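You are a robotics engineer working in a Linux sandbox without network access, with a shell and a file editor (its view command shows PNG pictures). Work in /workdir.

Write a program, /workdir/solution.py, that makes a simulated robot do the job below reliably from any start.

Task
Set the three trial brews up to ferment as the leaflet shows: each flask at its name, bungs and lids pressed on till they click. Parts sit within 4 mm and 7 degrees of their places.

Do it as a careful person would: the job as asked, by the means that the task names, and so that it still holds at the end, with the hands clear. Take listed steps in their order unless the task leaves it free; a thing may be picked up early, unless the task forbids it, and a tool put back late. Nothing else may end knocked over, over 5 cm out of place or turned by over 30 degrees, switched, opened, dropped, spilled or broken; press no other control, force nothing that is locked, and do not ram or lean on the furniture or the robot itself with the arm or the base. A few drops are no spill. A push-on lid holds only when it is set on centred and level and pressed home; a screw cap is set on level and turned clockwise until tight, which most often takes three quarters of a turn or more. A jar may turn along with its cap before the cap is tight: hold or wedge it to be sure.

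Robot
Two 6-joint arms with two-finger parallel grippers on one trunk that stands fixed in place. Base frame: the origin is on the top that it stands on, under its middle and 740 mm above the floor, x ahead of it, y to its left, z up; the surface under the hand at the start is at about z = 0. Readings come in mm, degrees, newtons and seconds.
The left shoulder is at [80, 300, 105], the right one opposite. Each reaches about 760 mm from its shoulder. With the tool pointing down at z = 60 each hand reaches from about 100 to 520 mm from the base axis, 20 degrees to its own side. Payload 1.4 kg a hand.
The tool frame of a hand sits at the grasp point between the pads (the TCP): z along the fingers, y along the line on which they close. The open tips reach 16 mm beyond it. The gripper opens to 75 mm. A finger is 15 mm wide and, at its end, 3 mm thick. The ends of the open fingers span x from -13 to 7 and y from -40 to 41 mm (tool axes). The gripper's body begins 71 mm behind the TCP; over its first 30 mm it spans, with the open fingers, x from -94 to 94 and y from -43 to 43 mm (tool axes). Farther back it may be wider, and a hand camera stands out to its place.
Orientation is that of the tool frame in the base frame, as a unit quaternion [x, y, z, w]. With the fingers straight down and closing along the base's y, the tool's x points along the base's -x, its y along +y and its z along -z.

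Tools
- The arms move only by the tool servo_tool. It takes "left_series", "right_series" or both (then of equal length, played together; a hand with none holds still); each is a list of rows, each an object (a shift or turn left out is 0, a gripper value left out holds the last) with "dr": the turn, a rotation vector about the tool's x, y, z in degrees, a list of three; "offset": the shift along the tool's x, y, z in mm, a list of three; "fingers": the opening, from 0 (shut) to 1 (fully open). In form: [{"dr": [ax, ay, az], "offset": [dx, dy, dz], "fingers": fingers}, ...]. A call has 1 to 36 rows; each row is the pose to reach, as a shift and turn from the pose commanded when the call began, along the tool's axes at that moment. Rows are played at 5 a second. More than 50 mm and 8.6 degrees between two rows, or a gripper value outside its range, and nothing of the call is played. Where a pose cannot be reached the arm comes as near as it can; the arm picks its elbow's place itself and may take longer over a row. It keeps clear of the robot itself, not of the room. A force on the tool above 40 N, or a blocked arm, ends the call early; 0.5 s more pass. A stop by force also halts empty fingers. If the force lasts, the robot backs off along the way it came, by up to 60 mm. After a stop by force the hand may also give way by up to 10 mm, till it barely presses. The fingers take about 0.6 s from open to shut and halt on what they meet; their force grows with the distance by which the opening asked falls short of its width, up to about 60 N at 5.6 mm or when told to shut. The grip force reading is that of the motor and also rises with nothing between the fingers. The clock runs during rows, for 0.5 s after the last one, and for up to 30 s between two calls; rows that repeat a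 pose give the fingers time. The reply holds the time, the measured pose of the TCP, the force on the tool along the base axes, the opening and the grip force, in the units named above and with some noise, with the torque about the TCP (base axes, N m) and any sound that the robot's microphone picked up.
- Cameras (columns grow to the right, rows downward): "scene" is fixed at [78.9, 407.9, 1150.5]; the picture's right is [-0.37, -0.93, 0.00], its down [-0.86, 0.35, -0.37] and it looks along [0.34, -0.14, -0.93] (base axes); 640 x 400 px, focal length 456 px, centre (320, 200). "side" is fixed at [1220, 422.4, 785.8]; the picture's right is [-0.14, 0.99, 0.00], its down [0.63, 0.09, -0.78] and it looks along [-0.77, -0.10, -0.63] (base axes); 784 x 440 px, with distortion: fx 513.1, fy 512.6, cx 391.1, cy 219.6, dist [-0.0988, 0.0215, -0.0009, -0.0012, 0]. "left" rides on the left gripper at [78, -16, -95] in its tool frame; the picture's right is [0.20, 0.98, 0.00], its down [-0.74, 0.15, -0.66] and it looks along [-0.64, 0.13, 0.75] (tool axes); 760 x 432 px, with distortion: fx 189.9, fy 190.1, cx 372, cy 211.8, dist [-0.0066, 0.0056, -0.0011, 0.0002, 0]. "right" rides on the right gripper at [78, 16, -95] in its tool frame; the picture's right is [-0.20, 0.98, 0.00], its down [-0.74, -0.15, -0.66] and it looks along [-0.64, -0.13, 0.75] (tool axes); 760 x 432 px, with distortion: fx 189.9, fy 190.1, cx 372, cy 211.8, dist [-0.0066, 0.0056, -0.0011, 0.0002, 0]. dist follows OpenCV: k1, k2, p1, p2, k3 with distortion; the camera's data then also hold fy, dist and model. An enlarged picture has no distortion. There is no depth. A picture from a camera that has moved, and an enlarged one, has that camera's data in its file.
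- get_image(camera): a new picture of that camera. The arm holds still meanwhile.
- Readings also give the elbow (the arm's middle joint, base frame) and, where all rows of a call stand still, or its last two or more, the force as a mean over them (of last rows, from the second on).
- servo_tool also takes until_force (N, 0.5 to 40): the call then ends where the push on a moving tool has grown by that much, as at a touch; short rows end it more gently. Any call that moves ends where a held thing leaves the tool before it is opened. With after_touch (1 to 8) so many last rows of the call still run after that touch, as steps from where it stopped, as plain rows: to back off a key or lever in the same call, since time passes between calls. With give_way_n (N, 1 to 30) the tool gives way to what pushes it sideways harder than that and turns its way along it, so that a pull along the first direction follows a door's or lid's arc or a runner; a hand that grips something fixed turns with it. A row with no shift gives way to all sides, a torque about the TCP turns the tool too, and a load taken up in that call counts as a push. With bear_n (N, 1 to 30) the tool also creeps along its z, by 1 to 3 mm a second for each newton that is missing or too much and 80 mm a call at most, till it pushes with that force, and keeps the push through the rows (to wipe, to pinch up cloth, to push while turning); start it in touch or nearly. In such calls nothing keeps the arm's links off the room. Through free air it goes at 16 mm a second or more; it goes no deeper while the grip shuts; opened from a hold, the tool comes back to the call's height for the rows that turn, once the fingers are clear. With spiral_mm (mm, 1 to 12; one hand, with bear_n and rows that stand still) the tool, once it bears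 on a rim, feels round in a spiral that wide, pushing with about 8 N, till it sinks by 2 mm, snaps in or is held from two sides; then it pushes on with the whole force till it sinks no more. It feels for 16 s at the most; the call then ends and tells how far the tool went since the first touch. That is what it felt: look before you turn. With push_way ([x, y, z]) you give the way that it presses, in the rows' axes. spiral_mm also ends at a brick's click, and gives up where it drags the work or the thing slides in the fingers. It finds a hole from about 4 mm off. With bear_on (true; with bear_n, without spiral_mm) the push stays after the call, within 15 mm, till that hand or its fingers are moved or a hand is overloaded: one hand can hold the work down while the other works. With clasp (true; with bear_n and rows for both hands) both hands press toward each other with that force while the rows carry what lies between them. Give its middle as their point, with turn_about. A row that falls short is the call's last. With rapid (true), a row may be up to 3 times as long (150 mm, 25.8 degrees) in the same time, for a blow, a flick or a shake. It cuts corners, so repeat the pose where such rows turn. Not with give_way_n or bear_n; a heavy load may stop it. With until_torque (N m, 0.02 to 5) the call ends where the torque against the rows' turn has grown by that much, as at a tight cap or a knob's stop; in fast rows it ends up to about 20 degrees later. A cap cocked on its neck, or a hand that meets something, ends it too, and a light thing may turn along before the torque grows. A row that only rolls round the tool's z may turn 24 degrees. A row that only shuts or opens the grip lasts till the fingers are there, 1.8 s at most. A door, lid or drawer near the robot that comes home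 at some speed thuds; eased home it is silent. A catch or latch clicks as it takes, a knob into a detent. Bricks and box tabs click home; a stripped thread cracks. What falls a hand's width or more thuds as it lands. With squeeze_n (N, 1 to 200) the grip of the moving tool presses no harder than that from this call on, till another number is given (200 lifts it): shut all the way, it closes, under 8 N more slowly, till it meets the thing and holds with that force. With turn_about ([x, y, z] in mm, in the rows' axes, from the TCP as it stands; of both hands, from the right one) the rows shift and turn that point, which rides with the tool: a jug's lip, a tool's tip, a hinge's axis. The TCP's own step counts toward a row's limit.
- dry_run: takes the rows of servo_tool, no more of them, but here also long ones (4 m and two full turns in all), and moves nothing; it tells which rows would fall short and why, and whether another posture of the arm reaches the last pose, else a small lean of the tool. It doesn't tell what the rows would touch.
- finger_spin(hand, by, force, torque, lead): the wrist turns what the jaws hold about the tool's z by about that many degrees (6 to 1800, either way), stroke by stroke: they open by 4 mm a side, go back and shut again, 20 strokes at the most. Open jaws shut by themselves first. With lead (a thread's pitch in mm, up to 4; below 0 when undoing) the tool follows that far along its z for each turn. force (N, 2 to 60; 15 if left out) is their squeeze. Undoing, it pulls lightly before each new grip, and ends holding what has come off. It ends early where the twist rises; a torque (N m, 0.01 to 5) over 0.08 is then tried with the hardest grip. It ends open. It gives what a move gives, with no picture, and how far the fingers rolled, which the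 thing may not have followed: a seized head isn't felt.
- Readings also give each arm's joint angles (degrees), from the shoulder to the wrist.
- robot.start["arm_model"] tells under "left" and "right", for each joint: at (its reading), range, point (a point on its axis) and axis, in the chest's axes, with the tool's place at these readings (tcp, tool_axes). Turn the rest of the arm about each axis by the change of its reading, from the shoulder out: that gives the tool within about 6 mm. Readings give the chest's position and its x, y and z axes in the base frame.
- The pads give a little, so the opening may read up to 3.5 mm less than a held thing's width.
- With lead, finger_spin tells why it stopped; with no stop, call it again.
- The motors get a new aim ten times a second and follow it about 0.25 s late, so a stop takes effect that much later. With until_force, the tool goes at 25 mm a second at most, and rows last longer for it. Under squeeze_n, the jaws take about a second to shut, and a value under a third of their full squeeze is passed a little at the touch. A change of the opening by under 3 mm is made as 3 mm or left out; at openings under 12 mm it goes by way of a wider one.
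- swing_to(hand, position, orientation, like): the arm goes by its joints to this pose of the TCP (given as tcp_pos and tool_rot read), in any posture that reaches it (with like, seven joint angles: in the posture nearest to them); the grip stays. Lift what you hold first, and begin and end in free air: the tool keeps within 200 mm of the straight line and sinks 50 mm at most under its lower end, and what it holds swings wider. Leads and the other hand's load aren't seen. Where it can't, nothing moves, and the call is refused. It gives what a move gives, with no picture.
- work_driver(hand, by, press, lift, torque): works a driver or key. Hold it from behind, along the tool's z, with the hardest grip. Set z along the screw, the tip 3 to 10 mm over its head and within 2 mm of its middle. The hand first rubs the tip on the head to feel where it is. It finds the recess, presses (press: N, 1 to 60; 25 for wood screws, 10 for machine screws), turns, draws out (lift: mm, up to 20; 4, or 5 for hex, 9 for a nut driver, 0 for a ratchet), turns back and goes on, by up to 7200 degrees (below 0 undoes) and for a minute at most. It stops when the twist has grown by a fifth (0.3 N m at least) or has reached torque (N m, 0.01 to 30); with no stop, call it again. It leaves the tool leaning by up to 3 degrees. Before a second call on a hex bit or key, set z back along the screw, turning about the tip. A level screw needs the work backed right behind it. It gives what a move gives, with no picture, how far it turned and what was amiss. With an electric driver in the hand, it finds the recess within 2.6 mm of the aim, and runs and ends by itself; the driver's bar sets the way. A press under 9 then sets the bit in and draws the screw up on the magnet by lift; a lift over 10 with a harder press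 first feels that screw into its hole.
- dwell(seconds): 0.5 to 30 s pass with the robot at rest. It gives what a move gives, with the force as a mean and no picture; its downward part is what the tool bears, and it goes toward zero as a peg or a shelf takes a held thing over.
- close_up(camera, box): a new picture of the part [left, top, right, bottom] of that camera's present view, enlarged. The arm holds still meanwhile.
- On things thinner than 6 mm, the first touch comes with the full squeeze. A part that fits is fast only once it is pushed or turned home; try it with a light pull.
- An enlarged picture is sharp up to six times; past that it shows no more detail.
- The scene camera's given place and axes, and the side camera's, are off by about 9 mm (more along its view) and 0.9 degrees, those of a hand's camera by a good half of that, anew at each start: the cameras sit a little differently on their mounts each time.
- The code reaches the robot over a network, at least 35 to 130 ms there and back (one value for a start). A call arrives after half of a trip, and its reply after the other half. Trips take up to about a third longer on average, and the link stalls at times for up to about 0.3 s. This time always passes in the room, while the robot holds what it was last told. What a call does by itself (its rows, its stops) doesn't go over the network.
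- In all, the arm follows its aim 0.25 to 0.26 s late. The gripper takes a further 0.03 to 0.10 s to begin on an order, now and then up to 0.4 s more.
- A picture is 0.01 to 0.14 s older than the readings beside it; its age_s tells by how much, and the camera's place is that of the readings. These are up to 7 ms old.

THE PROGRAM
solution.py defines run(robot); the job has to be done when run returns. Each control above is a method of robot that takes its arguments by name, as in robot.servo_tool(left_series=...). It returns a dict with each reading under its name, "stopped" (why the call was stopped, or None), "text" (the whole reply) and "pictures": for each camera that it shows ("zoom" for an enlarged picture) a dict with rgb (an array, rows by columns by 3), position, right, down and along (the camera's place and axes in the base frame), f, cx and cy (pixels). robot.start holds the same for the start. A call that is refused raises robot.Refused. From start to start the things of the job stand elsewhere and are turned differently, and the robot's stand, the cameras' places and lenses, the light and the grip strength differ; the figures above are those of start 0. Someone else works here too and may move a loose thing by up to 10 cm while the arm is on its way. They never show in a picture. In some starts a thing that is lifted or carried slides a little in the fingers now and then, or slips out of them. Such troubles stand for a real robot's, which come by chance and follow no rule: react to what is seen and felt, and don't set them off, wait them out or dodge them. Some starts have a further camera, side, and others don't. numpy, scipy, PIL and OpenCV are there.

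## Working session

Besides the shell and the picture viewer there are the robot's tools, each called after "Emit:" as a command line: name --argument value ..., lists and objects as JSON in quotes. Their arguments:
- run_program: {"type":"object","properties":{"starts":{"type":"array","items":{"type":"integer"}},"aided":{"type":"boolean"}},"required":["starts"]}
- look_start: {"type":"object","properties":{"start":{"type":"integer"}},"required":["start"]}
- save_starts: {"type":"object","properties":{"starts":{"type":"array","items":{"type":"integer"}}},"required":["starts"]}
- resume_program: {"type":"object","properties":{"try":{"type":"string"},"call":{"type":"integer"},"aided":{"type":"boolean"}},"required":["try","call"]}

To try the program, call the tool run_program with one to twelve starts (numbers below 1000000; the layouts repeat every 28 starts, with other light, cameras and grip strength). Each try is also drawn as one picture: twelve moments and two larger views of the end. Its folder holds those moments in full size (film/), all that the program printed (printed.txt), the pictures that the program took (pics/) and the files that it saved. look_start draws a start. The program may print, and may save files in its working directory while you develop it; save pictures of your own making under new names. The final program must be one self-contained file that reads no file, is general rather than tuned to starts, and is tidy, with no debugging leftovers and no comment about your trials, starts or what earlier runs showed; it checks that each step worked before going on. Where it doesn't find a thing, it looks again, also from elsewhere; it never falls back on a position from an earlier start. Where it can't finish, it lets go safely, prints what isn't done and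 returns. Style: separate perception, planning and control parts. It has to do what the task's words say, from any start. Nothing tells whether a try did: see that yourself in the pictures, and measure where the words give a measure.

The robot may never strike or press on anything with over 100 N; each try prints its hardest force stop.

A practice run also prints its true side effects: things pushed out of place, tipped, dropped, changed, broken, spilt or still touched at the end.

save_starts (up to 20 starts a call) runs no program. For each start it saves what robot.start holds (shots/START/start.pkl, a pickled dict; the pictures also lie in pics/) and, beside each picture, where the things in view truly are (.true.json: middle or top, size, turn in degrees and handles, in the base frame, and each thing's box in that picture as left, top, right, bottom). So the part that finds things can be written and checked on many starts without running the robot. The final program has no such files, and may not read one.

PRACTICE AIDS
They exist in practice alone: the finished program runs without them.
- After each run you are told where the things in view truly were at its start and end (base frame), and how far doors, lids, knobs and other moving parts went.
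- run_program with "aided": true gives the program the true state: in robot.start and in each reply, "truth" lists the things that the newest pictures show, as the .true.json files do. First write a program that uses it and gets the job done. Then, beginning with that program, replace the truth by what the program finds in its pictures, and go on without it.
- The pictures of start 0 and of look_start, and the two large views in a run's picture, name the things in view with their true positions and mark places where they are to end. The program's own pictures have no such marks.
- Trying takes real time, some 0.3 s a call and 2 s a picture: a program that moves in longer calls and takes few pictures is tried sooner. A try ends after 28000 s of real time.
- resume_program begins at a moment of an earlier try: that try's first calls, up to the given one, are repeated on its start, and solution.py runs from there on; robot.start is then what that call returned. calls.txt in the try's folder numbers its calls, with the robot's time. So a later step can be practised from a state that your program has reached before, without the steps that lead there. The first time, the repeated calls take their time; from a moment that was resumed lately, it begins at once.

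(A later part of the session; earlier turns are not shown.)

```bash
cd /workdir && cat src/k_task.py
```

```text
# ======================================================================================
# TASK
# ======================================================================================

AIRLOCKED = ("plum", "cider")
# The leaflet's steps in their order. Each is a list of (kind of thing, brew that it is for), in any order.
LEAFLET = [[(name, name) for name in VESSELS[::-1]],
           [("bung", name) for name in BREWS[::-1]],
           *([(kind, name) for name in AIRLOCKED] for kind in ("cup", "float", "lid")),
           [("tube", "ginger")]]
LOOKOUT = np.array([0, -20, -10, -12, 0, 0]) * DEG
# Bearings of the left and the right arm, counted outwards, for looking past them and with them.
BEARINGS = np.array([(70, -30), (-30, 30), (25, 0), (110, 70)]) * DEG
PARKED = 70 * DEG


class Job:
    TRIES = 6

    def __init__(self, robot):
        self.link, self.world = Link(robot), World()
        arms = [Arm(self.link, self.world, side) for side in self.world.hands]
        self.eyes = Eyes(self.link, self.world)
        self.finder, self.planner = Finder(self.eyes), Planner(self.world)
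        self.handlers = {arm.hand: Handler(arm, self.finder, self.planner) for arm in arms}
        self.placed = {}

    # ---------------------------------------------------------------- finding

    def wake(self):
        """Raises the arms over everything that may stand on the bench, and sets the cameras up."""
        for camera in self.eyes.fixed:
            self.eyes.balance_colours(camera, self.eyes.take(camera))
        for hand, handler in self.handlers.items():
            handler.arm.synchronise()
            handler.arm.open(OPEN)
            handler.arm.rise(225)
            handler.arm.follow_postures(np.linspace(hand.posture, LOOKOUT + hand.posture * np.eye(6)[0], 20), 0.6)
            self.eyes.balance_colours(handler.camera, self.eyes.take(handler.camera))
            self.eyes.find_fingers(handler.camera)

    def lookouts(self):
        """Yields with the arms turned one way after another."""
        for bearings in BEARINGS:
            for handler, bearing in zip(self.handlers.values(), bearings):
                handler.park(bearing)
            yield

    def survey(self):
        def search(cameras):
            for camera in cameras:
                if self.finder.missing():
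                    self.finder.search(camera)
            self.world.fence = Fence(self.world)

        search([self.eyes.overhead])
        for count, _ in enumerate(self.lookouts(), 1):
            search([self.eyes.overhead])
            for handler in self.handlers.values():
                self.eyes.look_round(handler.camera, self.eyes.take(handler.camera))
            if count >= 3 and not self.finder.missing():
                return
        for _ in self.lookouts():
            search(self.eyes.cameras.values())
            if not self.finder.missing():
                return
        raise Failure("not found: " + ", ".join(self.finder.missing()))

    def find(self, thing):
        """Finds a thing that has left its place, or what it stands on."""
        for _ in itertools.chain([None], self.lookouts()):
            if any(self.finder.find_again(thing.root, camera) for camera in self.eyes.cameras.values()):
                return
        raise Failure(f"the {thing.root.kind} can't be found")

    # ---------------------------------------------------------------- placing

    def seat(self, kind, name):
        if kind in VESSELS:
            return well_seat(self.world.one("stand"), name)
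        if kind == "bung":
            return bung_seat(self.placed[name, name])
        if kind == "cup":
            return cup_seat(self.placed["bung", name])
        if kind == "tube":
            return TubeSeat(self.placed["bung", name], self.placed["water", "water"])
        return (float_seat if kind == "float" else lid_seat)(self.placed["cup", name])

    def spare(self, kind):
        return [thing for thing in self.world.all(kind) if thing not in self.placed.values()]

    def choose(self, targets):
        """A target and a transfer to it; else a transfer that brings a thing nearer, and no target."""
        for target in targets:
            transfer = self.planner.direct(self.spare(target[0]), self.seat(*target))
            if transfer:
                return target, transfer
        for target in targets:
            for thing in self.spare(target[0]):
                transfer = self.planner.ferry(thing, self.seat(*target))
                if transfer:
                    return None, transfer
        raise Failure(f"no arm can bring the {targets[0][0]} to its place")

    def place(self, targets):
        """Fills one of the targets, or gets nearer to that."""
        target, transfer = self.choose(targets)
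        handler = self.handlers[transfer.hand]
        for other in self.handlers.values():
            if other is not handler:
                other.park(PARKED)
        self.insist(handler, lambda: handler.load or handler.take(transfer.thing, transfer.grip))
        self.insist(handler, lambda: handler.put(transfer.seat))
        if target:
            self.check_float(handler, transfer.thing)
            self.placed[target] = transfer.thing

    def insist(self, handler, action):
        """Does something, and again after a failure as long as the hand keeps its hold."""
        for _ in range(2):
            try:
                return action()
            except Failure as failure:
                if handler.load is None or not handler.has_hold():
                    raise
                self.recover(failure)
        return action()

    def check_float(self, handler, thing):
        """A float is hidden in its cup, but for a look from above."""
        if thing.kind == "float":
            for bearing in BEARINGS[:, 0]:
                handler.park(bearing)
                seen = self.eyes.sees_float(self.eyes.overhead, thing.parent)
                if seen:
                    return
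                if seen is not None:
                    raise Failure("the float isn't in its cup")

    def recover(self, failure):
        lost = [failure.thing] if isinstance(failure, Lost) else []
        for handler in self.handlers.values():
            lost.append(handler.notice_drop())
            handler.withdraw()
        for thing in dict.fromkeys(lost):
            if thing is not None and not thing.held:
                self.find(thing)

    def step(self, targets):
        """Does one step of the leaflet."""
        trouble = None
        for _ in range(self.TRIES + len(targets)):
            try:
                if trouble:
                    self.recover(trouble)
                for handler in self.handlers.values():
                    handler.put_aside()
                self.place([target for target in targets if target not in self.placed])
                trouble = None
            except Failure as failure:
                trouble = failure
            if all(target in self.placed for target in targets):
                return
        raise trouble or Failure("too many tries")

    def work(self):
        if not self.world.things:
            self.wake()
            self.survey()
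        for targets in LEAFLET:
            if any(target not in self.placed for target in targets):
                self.step(targets)

    def leave(self):
        """Lets go of what is held, and takes the hands clear."""
        for handler in self.handlers.values():
            for action in (handler.notice_drop, handler.put_aside, handler.put_aside, lambda: handler.park(PARKED)):
                with contextlib.suppress(Failure):
                    action()

    def undone(self):
        return [f"{kind} ({name})" for targets in LEAFLET for kind, name in targets if (kind, name) not in self.placed]


def run(robot):
    job = Job(robot)
    try:
        job.work()
    except Failure as failure:
        print(f"Stopped, because {failure}. Not in place: {', '.join(job.undone())}.")
    finally:
        job.leave()
```

```bash
cd /workdir && cat src/j_handle.py
```

```text
# ======================================================================================
# CONTROL: taking, placing and pressing, guided by the cameras
# ======================================================================================

class Lost(Failure):
    """A thing isn't where it was thought to be."""

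    def __init__(self, thing):
        super().__init__(f"the {thing.kind} isn't where it was")
        self.thing = thing


class Handler:
    """Handles things with one arm."""

    # Pushes, as shares of the force that clicks, with twists in degrees: to get a thing in, and home.
    EASING = [(0.3, 0), (0.4, 4), (0.45, -4)]
    PRESSING = [(0.4, 0), (0.7, 0), (0.95, 0), (1, 5), (1.05, -5), (1.1, 6), (1.1, -6),
                (0.4, 0), (0.9, 0), (1.1, 6), (1.15, -6), (1.18, 7)]
    SETTLING = [(2, 0), (5, 2), (8, -2), (11, 0)]          # the same in N, for what only has to slide down
    AIMS = (0, 1.5, -1.5, 0, 3, -3)
    SEEN_NEARER = {"bung": 1.0}          # how much nearer than its opening the hand's camera sees a centred thing
    SLIPPED = spread(8, 12)

    def __init__(self, arm, finder, planner):
        self.arm, self.finder, self.planner = arm, finder, planner
        self.eyes, self.world, self.hand = finder.eyes, arm.world, arm.hand
        self.camera = self.eyes.cameras[arm.side]
        self.refuge = None          # while the hand is among things: a pose in free air straight behind it
        self.origin = None          # the seat that the held thing came from
        self.clicks = 0             # how many had been heard when it was taken

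    @property
    def load(self):
        return self.world.carried(self.hand)

    # ---------------------------------------------------------------- looking

    def look_about(self, camera):
        """Calibrates by the things in view, and sees to it that none of them has been moved."""
        picture = self.eyes.take(camera)
        seen = self.eyes.look_round(camera, picture)
        for thing in self.finder.strayed(camera, picture):
            if thing not in seen and not self.eyes.look(camera, [thing]):
                was = thing.pose
                if self.finder.find_again(thing, self.eyes.overhead) and np.abs(thing.pose - was)[:2, 3].max() > 8:
                    raise Failure(f"the {thing.kind} has been moved")

    def watch(self, *bodies):
        """Measures bodies with the hand's camera, or else with another."""
        for camera in (self.camera, *self.eyes.fixed):
            seen = self.eyes.look(camera, bodies)
            bodies = [body for body in bodies if body not in seen]
        for body in bodies:
            if not (body.held and self.eyes.look(self.camera, [body], self.SLIPPED)):
                raise Lost(body)

    # ---------------------------------------------------------------- through the air

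    def withdraw(self):
        """Goes back to free air: as planned, or else straight up."""
        refuge, self.refuge = self.refuge, None
        if refuge is not None:
            self.arm.bias = np.zeros(6)
            try:
                self.arm.glide(refuge)
            except Failure:
                self.arm.glide(shifted(self.hand.pose, np.linalg.norm((refuge - self.hand.pose)[:3, 3]) * UP))
        self.arm.synchronise()

    def _router(self):
        load = None if self.load is None else apply(self.load.local, self.load.shape.skin)
        sway = 0 if self.load is not None and self.load.kind in VESSELS else 25 * DEG
        return Router(Clearance(self.world, self.hand, self.hand.opening, load=load), self.eyes.rng, sway)

    def travel(self, goal, short=0):
        """Goes through free air to a goal, or stops short of it by so many steps."""
        self.withdraw()
        router = self._router()
        corners = router.way(self.hand.pose, goal)
        stances = np.concatenate([router.line(a, b, 8)[1:] for a, b in itertools.pairwise(corners)])
        if len(stances) > 1.5 * short:
            self.arm.follow(router.poses(stances[:len(stances) - short]), 0.7 if router.sway else 0.45)

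    def approach(self, goal):
        """Goes to where a function says, asking it again after a look from near by."""
        self.look_about(self.eyes.overhead)
        self.travel(goal(), short=10)
        self.look_about(self.camera)
        self.travel(goal())
        self.look_about(self.camera)

    def park(self, bearing):
        """Draws the hand in, high up, as near to a bearing (counted outwards) as there is room."""
        self.withdraw()
        router = self._router()
        pitch, bank = (42 * DEG, 0) if self.load is None else tool_angles(self.hand.pose)[1:]
        stances = np.array([(self.hand.kinematics.sign * (bearing + change * DEG), radius, height, 0, pitch, bank)
                            for change in sorted(range(-120, 121, 10), key=abs)
                            for radius, height in ((220, 310), (320, 330), (400, 330), (400, 260))])
        poses = router.poses(stances)
        gaps, room = router.clearance.judge(poses)
        free = poses[(gaps > 30) & (room > 4 * DEG)]
        if not len(free):
            raise Failure("there is no room to park the arm")
        if np.linalg.norm((free[0] - self.hand.pose)[:3, 3]) > 25:
            self.travel(free[0])

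    # ---------------------------------------------------------------- taking

    def take(self, thing, grip):
        hold = HOLDS[thing.kind]
        self.withdraw()
        self.arm.open(hold.opening)
        self.approach(lambda: shifted(grip.at(thing.pose), grip.away))
        self.watch(thing)
        self.refuge = self.hand.pose
        self.arm.glide(shifted(grip.at(thing.pose), 0.35 * grip.away))
        for allowed in (2, 2, 2.5, 3, 4):
            goal = grip.at(thing.pose)
            self.arm.come_in(goal, shifted(goal, 0.25 * grip.away))
            self.watch(thing)
            if np.linalg.norm((grip.at(thing.pose) - self.hand.pose)[:3, 3]) < allowed:
                self._grasp(thing, hold)
                return self._lift(grip)
        raise Failure(f"the hand doesn't get to the {thing.kind}")

    def _grasp(self, thing, hold):
        self.origin, self.clicks = present_seat(thing), self.arm.link.clicks
        self.arm.shut(hold.squeeze)
        self.world.attach(thing, self.hand)
        self.world.loosen(thing, spread((1.5, 1.5, 0.7), (1, 1, 3)))
        if not self.has_hold() or not self.eyes.look(self.camera, [thing]):
            self.world.attach(thing, self.origin.base)
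            self.arm.open(hold.opening)
            raise Lost(thing)
        self.arm.push = hold.weight * UP

    def _lift(self, grip):
        """Draws the held thing out of its seat in steps, keeping it centred, till it is seen to be clear."""
        thing, seat, self.arm.bias = self.load, self.origin, np.zeros(6)
        self.refuge = shifted(self.hand.pose, (seat.hover + 15) * UP)
        for height in [*np.arange(16, seat.mouth, 16), seat.hover, seat.hover + 10, seat.hover + 25]:
            self.arm.glide(grip.over(seat, height))
            self.eyes.look(self.camera, seat.bases)
            self.watch(thing)
            if seat.height(thing) > seat.hover - 8:
                self.refuge = None
                return
        raise Failure(f"the {thing.kind} doesn't come out")

    def has_hold(self):
        width = HOLDS[self.load.kind].width
        return 0.7 * width - 3 < self.hand.opening < width + 4

    # ---------------------------------------------------------------- placing

    def put(self, seat):
        """Sets the held thing on a seat, lets go, and makes sure that it sits there."""
        thing = self.load
        grips = self.planner.leaving(self.hand, thing, seat)
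        if grips.score.max() < 0:
            raise Failure(f"the {thing.kind} can't be set down as it is held")
        grip, fast = grips.best(thing), not seat.press
        self.approach(lambda: grip.over(seat, seat.hover + 4))
        aimed = self._enter(seat, grip)
        if seat.press:
            grip, fast = self._fasten(aimed, grips.sweep(thing))
        self._let_go(seat, grip)
        hidden = thing.kind == "float" and seat.base is not None
        self.watch(*seat.bases, *([] if hidden else [thing]))
        if not (fast and seat.holds(thing)):
            raise Failure(f"the {thing.kind} doesn't sit as it should")
        self.world.settle(thing, seat)

    def _enter(self, seat, grip):
        """Gets the thing into its opening, trying nearer and farther, which a camera tells worst. Gives the aim."""
        thing, ahead = self.load, turn(2, grip.heading)[:, 0]
        for camera in self.eyes.fixed:
            self.eyes.look(camera, [*seat.bases, thing])
        for shift in self.AIMS:
            aimed = seat.aimed((shift - self.SEEN_NEARER.get(thing.kind, 0)) * ahead)
            self.watch(*seat.bases, thing)
            self._align(aimed, grip)
            self.refuge = grip.over(seat, seat.hover + 4)
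            if self._lower(aimed, grip):
                return aimed
            self._relieve()
            self.withdraw()
        raise Failure(f"the {thing.kind} catches on the way in")

    def _align(self, seat, grip):
        """Brings the thing's tips to rest just above their openings."""
        thing, margin = self.load, 14.0
        for allowed in (0.7, 0.7, 0.8, 0.9, 1.1, 1.3, 1.6, 2.0):
            height = seat.mouth + margin
            self.arm.come_in(grip.over(seat, height), grip.over(seat, height + 10))
            self.watch(*seat.bases, thing)
            margin = min(6 + abs(seat.height(thing) - height), 14)
            misses = (seat.offsets(thing) - seat.course(height))[:, :2]
            if margin < 8.5 and np.linalg.norm(misses, axis=1).max() < allowed + seat.leeway:
                return
        raise Failure(f"the {thing.kind} doesn't come to rest over its place")

    def _lower(self, seat, grip):
        """Tells whether the thing went in."""
        thing = self.load
        top = seat.height(thing)
        for height in np.linspace(top, seat.rest, int((top - seat.rest) / 12) + 2)[1:]:
            self.arm.glide(grip.over(seat, height), 0.08)
            self.eyes.look(self.camera, [*seat.bases, thing])
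            if seat.height(thing) > max(height + 5, seat.inside):
                return False
        if seat.press:
            return any(self._push(seat, grip, share * seat.press, twist) or seat.height(thing) < 0.6 * seat.mouth
                       for share, twist in self.EASING)
        for force, twist in self.SETTLING * (not seat.rest):
            self._push(seat, grip, force, twist)
            if seat.height(thing) < (1.5 if seat.base else 4):
                break
        return seat.height(thing) < seat.rest + 5

    def _push(self, seat, grip, force, twist):
        """Presses on the thing, keeping it centred and level. Tells whether it has clicked."""
        thing, self.arm.bias = self.load, np.zeros(6)
        if self.arm.link.clicks == self.clicks:
            with contextlib.suppress(Stopped):
                self.arm.bear(-force * UP, grip.over(seat, max(seat.height(thing), 0), twist * DEG))
            self.eyes.look(self.camera, [*seat.bases, thing])
        return self.arm.link.clicks > self.clicks

    def _fasten(self, seat, grips):
        """Presses till it clicks. A thing may not take hold as it is turned, so each of the grips is tried.

        Gives the last grip, and whether it clicked.
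        """
        thing, tried = self.load, []
        for grip in grips:
            if tried:
                self._relieve()
                self.arm.glide(grip.over(seat, seat.height(thing) + 2.5), 0.25)
                self.refuge = grip.over(seat, seat.hover + 4)
                self.eyes.look(self.camera, [*seat.bases, thing])
            for share, twist in self.PRESSING * (grip.heading not in tried):
                if self._push(seat, grip, share * seat.press, twist):
                    return grip, True
                if seat.height(thing) < 1.5 and share >= seat.sure:
                    break
            tried.append(grip.heading)
        return grip, False

    def _relieve(self):
        if self.arm.push[2] < 0:
            self.arm.bear(0 * UP, rows=4)

    def _let_go(self, seat, grip):
        thing = self.load
        self.arm.bear(0 * UP, rows=5)
        self.arm.open(HOLDS[thing.kind].opening)
        self.world.attach(thing, seat.base)
        self.world.reset(thing, shifted(thing.local, -seat.height(thing) * UP), seat.base, spread(2, 2))
        self.refuge = shifted(self.hand.pose, grip.away)
        self.withdraw()

    def put_aside(self):
        """Sets a held thing back where it came from, or else on the bench."""
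        if self.load is None:
            return None
        for seat in [self.origin] + self.planner.bench_seats(self.load, [self.hand])[:20]:
            if self.planner.leaving(self.hand, self.load, seat).score.max() >= 0:
                return self.put(seat)
        raise Failure(f"there is no place to set the {self.load.kind} down")

    def notice_drop(self):
        """If the fingers have lost what they held, it is taken to be on the bench below; gives it."""
        thing = self.load
        if thing is None or self.has_hold():
            return None
        self.world.reset(thing, upright(thing.pose[:3, 3] * (1, 1, 0)), None, Finder.ON_BENCH)
        self.arm.push = np.zeros(3)
        return thing
```

```bash
cd /workdir && cat src/i_control.py src/h_grips.py
```

```text
# ======================================================================================
# CONTROL: moving a soft arm exactly
# ======================================================================================

class Stopped(Failure):
    """The robot ended a move early."""


class Arm:
    """Drives one arm. Goals are true poses; the commands lead them by what friction and load take away."""

    ROW_SHIFT, ROW_TURN, ROWS = 50.0, 8.6 * DEG, 36
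    MOST_LEAD = 9.5 * DEG          # a large joint that trails its command by more counts as blocked
    READING_WEIGHTS = 1 / np.array([0.1, 0.1, 0.1, 0.001, 0.001, 0.001]) ** 2

    def __init__(self, link, world, side):
        self.link, self.world, self.side = link, world, side
        self.hand = world.hands[side]
        self.kinematics = self.hand.kinematics
        self.push = np.zeros(3)          # the force that the tool is to exert
        self.bias = np.zeros(6)          # what the last approaches fell short by
        self.in_step = False             # whether the commanded pose is known exactly
        self._read(link.start)
        self.hand.command = self.hand.read

    def _read(self, reply):
        """The joint angles are coarse; the tool's pose sharpens them."""
        posture = self.kinematics.from_reading(reply[self.side + "_joint angles"])
        tool, jacobian = self.kinematics.forward(posture), self.kinematics.jacobian(posture)
        turned = Rotation.from_quat(reply[self.side + "_tool_rot"]) * Rotation.from_matrix(tool[:3, :3].T)
        miss = np.r_[reply[self.side + "_tcp_pos"] - tool[:3, 3], turned.as_rotvec()]
        weighted = jacobian.T * self.READING_WEIGHTS
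        step = np.linalg.solve(weighted @ jacobian + np.eye(6) / (0.04 * DEG) ** 2, weighted @ miss)
        self.world.set_posture(self.hand, posture + step)
        self.hand.opening, self.grip_force = reply[self.side + "_width"], reply[self.side + "_finger_force"]

    def synchronise(self):
        """Makes the robot's commanded pose, from which rows are counted, a known one. Needs free air."""
        if self.in_step:
            return
        posture = self._commands([self.hand.posture], [np.zeros(6)])[0]
        tool = self.kinematics.forward(posture)
        self._read(self.link.call("swing_to", hand=self.side, position=tool[:3, 3].tolist(),
                                  orientation=Rotation.from_matrix(tool[:3, :3]).as_quat().tolist(),
                                  like=self.kinematics.to_reading(posture)))
        self.hand.command, self.in_step = posture, True

    def _commands(self, postures, ways):
        """What to command to have true postures, with the joints moving the given ways (-1 to 1)."""
        commands = []
        for posture, way in zip(postures, ways):
            lag = self.kinematics.lag_for(posture, self.push)
            lag += way * self.kinematics.friction(posture, lag) + self.bias
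            commands.append(posture - self.hand.departure(posture - self.hand.errors[0], lag) + lag)
        return np.clip(commands, self.kinematics.low + 0.3 * DEG, self.kinematics.high - 0.3 * DEG)

    def _row_lengths(self, postures):
        """The steps between postures, as shares of the longest row."""
        tools = self.kinematics.forward(postures)
        shifts = np.linalg.norm(np.diff(tools[:, :3, 3], axis=0), axis=1)
        turns = Rotation.from_matrix(tools[:-1, :3, :3].transpose(0, 2, 1) @ tools[1:, :3, :3]).magnitude()
        return np.maximum(shifts / self.ROW_SHIFT, turns / self.ROW_TURN)

    def _play(self, commands, fingers=None, **options):
        """Under a load the arm trails its command far, which the robot allows only in rows called rapid."""
        path = np.vstack([self.hand.command, commands])
        path = np.concatenate([np.linspace(a, b, int(length / 0.9) + 2)[1:]
                               for (a, b), length in zip(itertools.pairwise(path), self._row_lengths(path))])
        for batch in np.array_split(path, 1 + (len(path) - 1) // self.ROWS):
            twists = [frame_to_twist(inverse(self.kinematics.forward(self.hand.command)) @ tool)
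                      for tool in self.kinematics.forward(batch)]
            rows = [{"offset": twist[:3].tolist(), "dr": np.degrees(twist[3:]).tolist()} for twist in twists]
            if fingers is not None:
                rows = [{**row, "fingers": fingers} for row in rows]
            reply = self.link.call("servo_tool", **{self.side + "_series": rows}, rapid=bool(self.push.any()), **options)
            self.hand.command = batch[-1]
            self._read(reply)
            if reply["stopped"]:
                self.hand.command, self.bias, self.in_step = self.hand.read, np.zeros(6), False
                raise Stopped(reply["stopped"])
            short = re.search(r"out of reach\D*(\d+)(.*)", reply["text"])
            if short:
                self.hand.command, self.bias, self.in_step = batch[int(short[1]) - 1], np.zeros(6), False
                self.world.berth = min(self.world.berth + 6 * ("meet" in short[2]), 18)
                raise Stopped(short[0])

    def _postures(self, poses):
        postures = self.hand.posture_for(poses)
        if np.any(self.hand.room(postures) < -2 * DEG):
            raise Failure("the arm can't reach there")
        return postures

    def follow_postures(self, postures, pace):
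        """Goes from where the arm is through true postures, easing in and out. pace: share of the longest row."""
        postures = np.vstack([self.hand.posture, postures])
        along = np.r_[0, np.cumsum(self._row_lengths(postures) + 1e-9)]
        count = int(along[-1] / pace) + 5
        steps = np.minimum(np.minimum(np.arange(count) + 1, count - 0.5 - np.arange(count)), 4)
        marks = np.cumsum(steps) * along[-1] / steps.sum()
        rows, before = (np.array([np.interp(at, along, joint) for joint in postures.T]).T for at in (marks, marks - 0.2))
        self._play(self._commands(rows, np.tanh((rows - before) / (0.15 * DEG))))

    def follow(self, poses, pace):
        self.bias = np.zeros(6)
        self.follow_postures(self._postures(poses), pace)

    def glide(self, goal, pace=0.15):
        """Goes straight to a pose."""
        start = self.hand.pose
        twist = frame_to_twist(inverse(start) @ goal)
        shares = np.linspace(0, 1, int(np.linalg.norm(twist[:3]) / 8) + 2)[1:]
        self.follow_postures(self._postures(np.array([start @ twist_to_frame(s * twist) for s in shares])), pace)

    def rise(self, height):
        """Goes straight up to a height, leaning the tool out as far as the wrist needs."""
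        start, postures = self.hand.pose, []
        leaned = frame(start[:3, 3], start[:3, :3] @ turn(1, -np.arange(60) * DEG))
        for lift in np.arange(5, height - start[2, 3], 5):
            choices = self.hand.posture_for(shifted(leaned, lift * UP))
            postures += list(choices[self.hand.room(choices) > 3 * DEG][:1])
        if postures:
            self.follow_postures(postures, 0.4)

    def come_in(self, goal, start):
        """Backs off and brings every joint up to its goal from one side, so that friction acts as foreseen."""
        end, begin = self._postures(np.array([goal, start]))
        way = np.where(np.abs(end - begin) > 0.2 * DEG, np.sign(end - begin), 1)
        run = way * np.maximum(np.abs(end - begin), 0.7 * DEG)
        postures = end - run * np.array([1, 1, 0.75, 0.5, 0.3, 0.15, 0.05, 0])[:, None]
        self._play(self._commands(postures, [np.sign(postures[0] - self.hand.posture)] * 2 + [way] * 6))
        self.bias += 0.6 * np.clip(end - self.hand.posture, -1.5 * DEG, 1.5 * DEG)

    def bear(self, push, goal=None, rows=3):
        """Changes the force that the tool exerts, while it stays where it is or at a goal.

        The force grows over several calls, lest the robot take the arm for blocked.
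        """
        posture = self.hand.posture if goal is None else self._postures(goal)
        self.push = push / max(np.abs(self.kinematics.lag_for(posture, push)[:3]).max() / self.MOST_LEAD, 1)
        command = self._commands([posture], [np.zeros(6)])[0]
        self.world.shake(self.hand)
        lead_before, lead = self._row_lengths(np.array([self.hand.command, self.hand.read, command]))
        for aim in np.linspace(self.hand.command, command, max(int((lead - lead_before) / 0.95), 0) + 2)[1:]:
            self._play(np.vstack([np.linspace(self.hand.command, aim, rows + 1)[1:], aim]))

    def _at_rest(self, rows):
        """Rows that keep the arm where it is, even when the gripper shakes its friction loose."""
        self.bias = np.zeros(6)
        return self._commands([self.hand.posture] * rows, np.zeros((rows, 6)))

    def open(self, width):
        for _ in range(3):
            if abs(width - self.hand.opening) > 3:
                self._play(self._at_rest(5), fingers=float(np.clip(width / OPEN, 0, 1)))

    def shut(self, squeeze):
        for _ in range(3):
            self._play(self._at_rest(10), fingers=0.0, squeeze_n=squeeze)
            if self.grip_force > 0.5 * squeeze:
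                return


# ======================================================================================
# PLANNING: where things go, and how they are gripped on the way there
# ======================================================================================

HEADINGS = np.arange(48) * 7.5 * DEG


class Hold:
    """How a round thing is held. Its tools are poses in the thing's axes; those of a row differ only
    by a turn about the thing's axis, so the thing can be taken with one and left with another."""

    def __init__(self, height, depth, width, squeeze, weight=0.0):
        """height: of the point on its axis that lies depth beyond the TCP; squeeze and weight in N."""
        self.height, self.depth, self.width, self.squeeze, self.weight = height, depth, width, squeeze, weight
        self.opening = min(width + 26, OPEN)

    def tools(self):
        rotations = tool_rotation(HEADINGS, np.arange(15, 101, 5)[:, None] * DEG)
        return frame(self.height * UP - self.depth * rotations[..., 2], rotations)

    def tools_like(self, tool):
        return upright((0, 0, 0), HEADINGS)[None] @ tool


class TubeHold(Hold):
    """The tube is held across its level part, where it can't swing round."""

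    def tools(self):
        angles = itertools.product((0, 180), range(-15, 61, 5), range(-75, 76, 5))
        rotations = tool_rotation(*(np.array(list(angles)).T * DEG))
        return frame((TUBE_SPAN / 2, 0, self.height) - self.depth * rotations[..., 2], rotations)[:, None]

    def tools_like(self, tool):
        return tool[None, None]


HOLDS = {
    **{name: Hold(143, 0, 36, 50, weight=5.6) for name in BREWS},
    "water": Hold(108, 0, 52, 40, weight=2.0),
    "bung": Hold(30.5, 6, 38, 45),
    "cup": Hold(62, 0, 34, 20),
    "float": Hold(28, 6, 21, 20),
    "lid": Hold(14.5, 6, 42.6, 35),
    "tube": TubeHold(161, 4, 9.6, 35),
}


class Seat:
    """A place for a thing, in the axes of its base (None is the bench). Heights count from that place."""

    def __init__(self, base, position, yaw=0.0, mouth=0.0, rest=0.0, press=0.0, sure=0.0, play=3.0, leeway=0.0, shove=0.0):
        """mouth: the height at which the thing begins to go in; rest: the height down to which it is carried;
        press: about the force in N at which it clicks; sure: the share of that from which a thing that looks
        to be down truly is; play: how far it can sit off centre; leeway: how much worse than well it may be
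        aimed; shove: how far along x it is pushed once it is in."""
        self.base, self.local = base, upright(position, yaw)
        self.bases = [base] if base else []
        self.tips = np.zeros((1, 3))          # the points of the thing that have to meet an opening
        self.mouth, self.rest, self.press, self.sure = mouth, rest, press, sure
        self.play, self.leeway, self.shove = play, leeway, shove
        self.inside = mouth - 3.0
        self.drop = 0.0 if press else rest
        self.hover = mouth + (18.0 if base else 30.0)

    @property
    def pose(self):
        return self.local if self.base is None else self.base.pose @ self.local

    def aimed(self, shift):
        """The same seat, moved by a shift in the base's axes."""
        seat = copy.copy(self)
        seat.local = shifted(self.local, shift if self.base is None else shift @ self.base.pose[:3, :3])
        return seat

    def course(self, height):
        """Where the thing is carried at a height."""
        return np.array([np.interp(height, (3, 11), (self.shove, 0)), 0, height])

    def offsets(self, thing):
        """Where the thing's tips are, counted from where they are to be."""
        return apply(inverse(self.pose) @ thing.pose, self.tips) - self.tips

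    def height(self, thing):
        return self.offsets(thing)[0, 2]

    def holds(self, thing):
        """Whether the thing sits here, as nearly as a camera can tell."""
        x, y, z = self.offsets(thing)[0]
        return np.hypot(x, y) < self.play + 3.5 and abs(z) < 3 and tilt_of(thing.pose) < 6 * DEG


class TubeSeat(Seat):
    """The tube's long leg goes into the jar's lid, and then its short leg into a bung."""

    COLLAR = np.array([TUBE_SPAN, 0, 116])

    def __init__(self, bung, jar):
        super().__init__(bung, (0, 0, bung.shape.height), mouth=64, play=0.5, leeway=0.9)
        self.jar, self.bases, self.inside = jar, [bung, jar], 17.0
        self.tips = np.array([(TUBE_SPAN, 0, 96), (0, 0, 0)])

    @property
    def pose(self):
        mouth = super().pose[:3, 3]
        x, y, _ = mouth - apply(self.jar.pose, self.jar.shape.height * UP)
        return upright(mouth, np.arctan2(y, x)) @ frame(-self.COLLAR)

    def course(self, height):
        hole = apply(inverse(self.pose) @ self.jar.pose, self.jar.shape.height * UP)
        return np.array([np.interp(height, (28, 50), (0, 0.7 * hole[0])), 0, height])


def well_seat(stand, name):
    """The tube hangs straightest with its two vessels as far apart as their wells allow."""
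    return Seat(stand, WELLS[name], mouth=STAND_TOP - WELLS[name][2], play=2.0, leeway=0.4,
                shove={"water": 3.0, "ginger": -2.0}.get(name, 0))


def bung_seat(flask):
    return Seat(flask, (0, 0, 139), mouth=16, rest=12, press=28, play=0.5, leeway=0.1)


def cup_seat(bung):
    return Seat(bung, (0, 0, 6), mouth=22, play=0.4, leeway=0.5)


def float_seat(cup):
    return Seat(cup, FLOAT_SEAT, mouth=49, rest=37, leeway=0.6)


def lid_seat(cup):
    return Seat(cup, (0, 0, 76), mouth=8, rest=1, press=21, sure=1.1, play=0.5, leeway=0.2)


def bench_seat(position):
    return Seat(None, position, play=10, leeway=3)


def present_seat(thing):
    """Where a thing stands now: on the bench, or as deep in something as its kind goes."""
    if thing.parent is None:
        return bench_seat(thing.local[:3, 3])
    return Seat(thing.parent, thing.local[:3, 3], yaw_of(thing.local), mouth=65 if thing.kind == "tube" else 22,
                leeway=0.4)


class Grip:
    """A pose of the tool in a thing's axes, its heading in the base's, and the shift from there to free air."""

    def __init__(self, thing, tool, heading, away):
        self.thing, self.tool, self.heading, self.away = thing, tool, heading, away

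    def at(self, place, twist=0.0):
        """The tool's pose with the thing at some place. How a round thing is turned doesn't count."""
        tool = inverse(self.thing.local) if self.thing.held else self.tool
        turned = 0 if self.thing.kind == "tube" else self.heading + twist - tool_angles(place @ tool)[0]
        return place @ upright((0, 0, 0), turned) @ tool

    def over(self, seat, height, twist=0.0):
        return self.at(seat.pose @ frame(seat.course(height)), twist)


class GripTable:
    """Grips of one hand on a thing at some pose, scored from 0 to 1; below 0 where they can't be had."""

    LEAST_GAP, LEAST_ROOM = 5.0, 2.5 * DEG

    def __init__(self, world, hand, thing, tools, pose, rise, close=(), push=0.0):
        """rise: how far the thing must go straight up from there; close: what the fingertips may come up
        to; push: the force with which the thing is pressed down."""
        hold, poses = HOLDS[thing.kind], pose @ tools
        heading, _, bank = tool_angles(poses)
        self.tools, self.heading = tools, heading
        x, y, _ = pose[:3, 3] - hand.kinematics.base
        standing = Clearance(world, hand, hold.opening, {thing: pose}, (thing, *close), alone=True)
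        lifted = Clearance(world, hand, hold.width, {thing: None}, close, alone=True)
        merit = self._merit(lifted, shifted(poses, (rise + 6) * UP), np.abs(wrap(heading - np.arctan2(y, x))) < 135 * DEG)
        merit = np.minimum(merit, self._merit(standing, poses, merit >= 0, push))
        plane = turn(2, heading) @ turn(0, bank)
        aways = np.array([-46 * poses[..., :3, 2], plane @ (-5, 0, 45), plane @ (-55, 0, 8)])
        merits = np.array([self._merit(standing, shifted(poses, away), merit >= 0) - 0.02 * k
                           for k, away in enumerate(aways[:1] if thing.kind == "tube" else aways)])
        self.away = np.take_along_axis(aways, merits.argmax(0)[None, ..., None], 0)[0]
        merit = np.minimum(merit, merits.max(0))
        swing, roll = np.abs(np.nan_to_num(hand.posture_for(poses)[..., 4:])).transpose(2, 0, 1)
        lean = np.arccos(np.clip(-poses[..., 2, 2], -1, 1))
        comfort = 1 - 0.15 * swing - 0.1 * roll - 0.3 * np.abs(lean - 35 * DEG)
        self.score = np.where(merit >= 0, (0.2 + 0.8 * merit) * comfort, -1)

    def _merit(self, clearance, poses, wanted, push=0.0):
        merit = np.full(wanted.shape, -1.0)
        gaps, room = clearance.judge(poses[wanted], push)
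        merit[wanted] = np.minimum(np.minimum((gaps - self.LEAST_GAP) / 15, (room - self.LEAST_ROOM) / (7 * DEG)), 1)
        return merit

    def best(self, thing, row=0, steps=0):
        """The best grip of a row, or the one that is so many steps round from it."""
        index = row, (self.score[row].argmax() + steps) % self.score.shape[1]
        return Grip(thing, self.tools[index], self.heading[index], self.away[index])

    def sweep(self, thing):
        """Grips that turn a held thing from the best one through a quarter turn, as far as there is room."""
        free = np.roll(self.score[0], -self.score[0].argmax()) >= 0
        left, right = (np.argmin(np.r_[side[:9], False]) // 3 for side in (free[1:], free[:0:-1]))
        left = min(left, max(1, 3 - right))
        steps = [*range(left + 1), *range(left - 1, -min(right, 3 - left) - 1, -1)]
        return [self.best(thing, steps=3 * step) for step in steps]


class Transfer:
    """The best grip for one hand to take a thing, such that it can also set it on a seat."""

    def __init__(self, hand, thing, seat, taking, leaving):
        self.hand, self.thing, self.seat = hand, thing, seat
        worse, better = np.sort([taking.score.max(1), leaving.score.max(1)], axis=0)
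        scores = worse + 0.2 * worse.clip(0) * better
        self.score, self.grip = scores.max(), taking.best(thing, scores.argmax())


class Planner:
    """Chooses hands and grips, and places on the bench for a change of grip."""

    GOOD = 0.35
    REACH = 380.0          # from an arm's foot to where it works best

    def __init__(self, world):
        self.world = world

    def taking(self, hand, thing, pose=None):
        pose = thing.pose if pose is None else pose
        return GripTable(self.world, hand, thing, HOLDS[thing.kind].tools(), pose, present_seat(thing).hover)

    def leaving(self, hand, thing, seat):
        hold = HOLDS[thing.kind]
        tools = hold.tools_like(inverse(thing.local)) if thing.parent is hand else hold.tools()
        return GripTable(self.world, hand, thing, tools, shifted(seat.pose, seat.drop * UP), seat.hover - seat.drop,
                         seat.bases[:1], seat.press)

    def direct(self, things, seat):
        """The best transfer of any of these like things to a seat; None if there is none."""
        transfers = []
        for hand in self.world.hands.values():
            leaving = self.leaving(hand, things[0], seat)
            if leaving.score.max() >= 0:
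                transfers += [Transfer(hand, thing, seat, self.taking(hand, thing), leaving) for thing in things]
            if any(transfer.score > self.GOOD for transfer in transfers):
                break
        return max((t for t in transfers if t.score >= 0), key=lambda transfer: transfer.score, default=None)

    def bench_seats(self, thing, hands):
        """Free places on the bench for a thing, those first that suit these hands best."""
        if thing.kind in ("cup", "tube"):
            return []
        spots = np.array(list(itertools.product(range(100, 750, 45), range(-450, 750, 45), [2.0])))
        hulls = MAST + [hull for hand in self.world.hands.values() for hull in keep_out(hand.kinematics)]
        hulls += [hull for other in self.world.things if not other.held for hull in other.hulls()]
        gaps = np.min([hull.distance(spots) for hull in hulls], axis=0) - np.abs(thing.shape.corners[:, :2]).max()
        strain = np.max([np.abs(np.linalg.norm(spots - hand.kinematics.base, axis=1) - self.REACH)
                         for hand in hands], axis=0) + 2 * np.maximum(70 - gaps, 0)
        free = self.world.fence.on_bench(spots) & (gaps > 25)
        return [bench_seat((*spots[k, :2], 0)) for k in np.argsort(strain) if free[k]]

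    def ferry(self, thing, seat):
        """The best transfer to a place on the bench from which the thing can go on to its seat."""
        hands, best, best_score = self.world.hands.values(), None, 0.0
        takings = {hand: self.taking(hand, thing) for hand in hands}
        leavings = {hand: self.leaving(hand, thing, seat) for hand in hands}
        for giver, taker in itertools.product(hands, hands):
            if takings[giver].score.max() < 0 or leavings[taker].score.max() < 0:
                continue
            for via in self.bench_seats(thing, (giver, taker))[:12]:
                first = Transfer(giver, thing, via, takings[giver], self.leaving(giver, thing, via))
                if first.score > best_score:
                    second = Transfer(taker, thing, seat, self.taking(taker, thing, via.pose), leavings[taker])
                    if min(first.score, second.score) > best_score:
                        best, best_score = first, min(first.score, second.score)
                if best_score > self.GOOD:
                    return best
        return best
```

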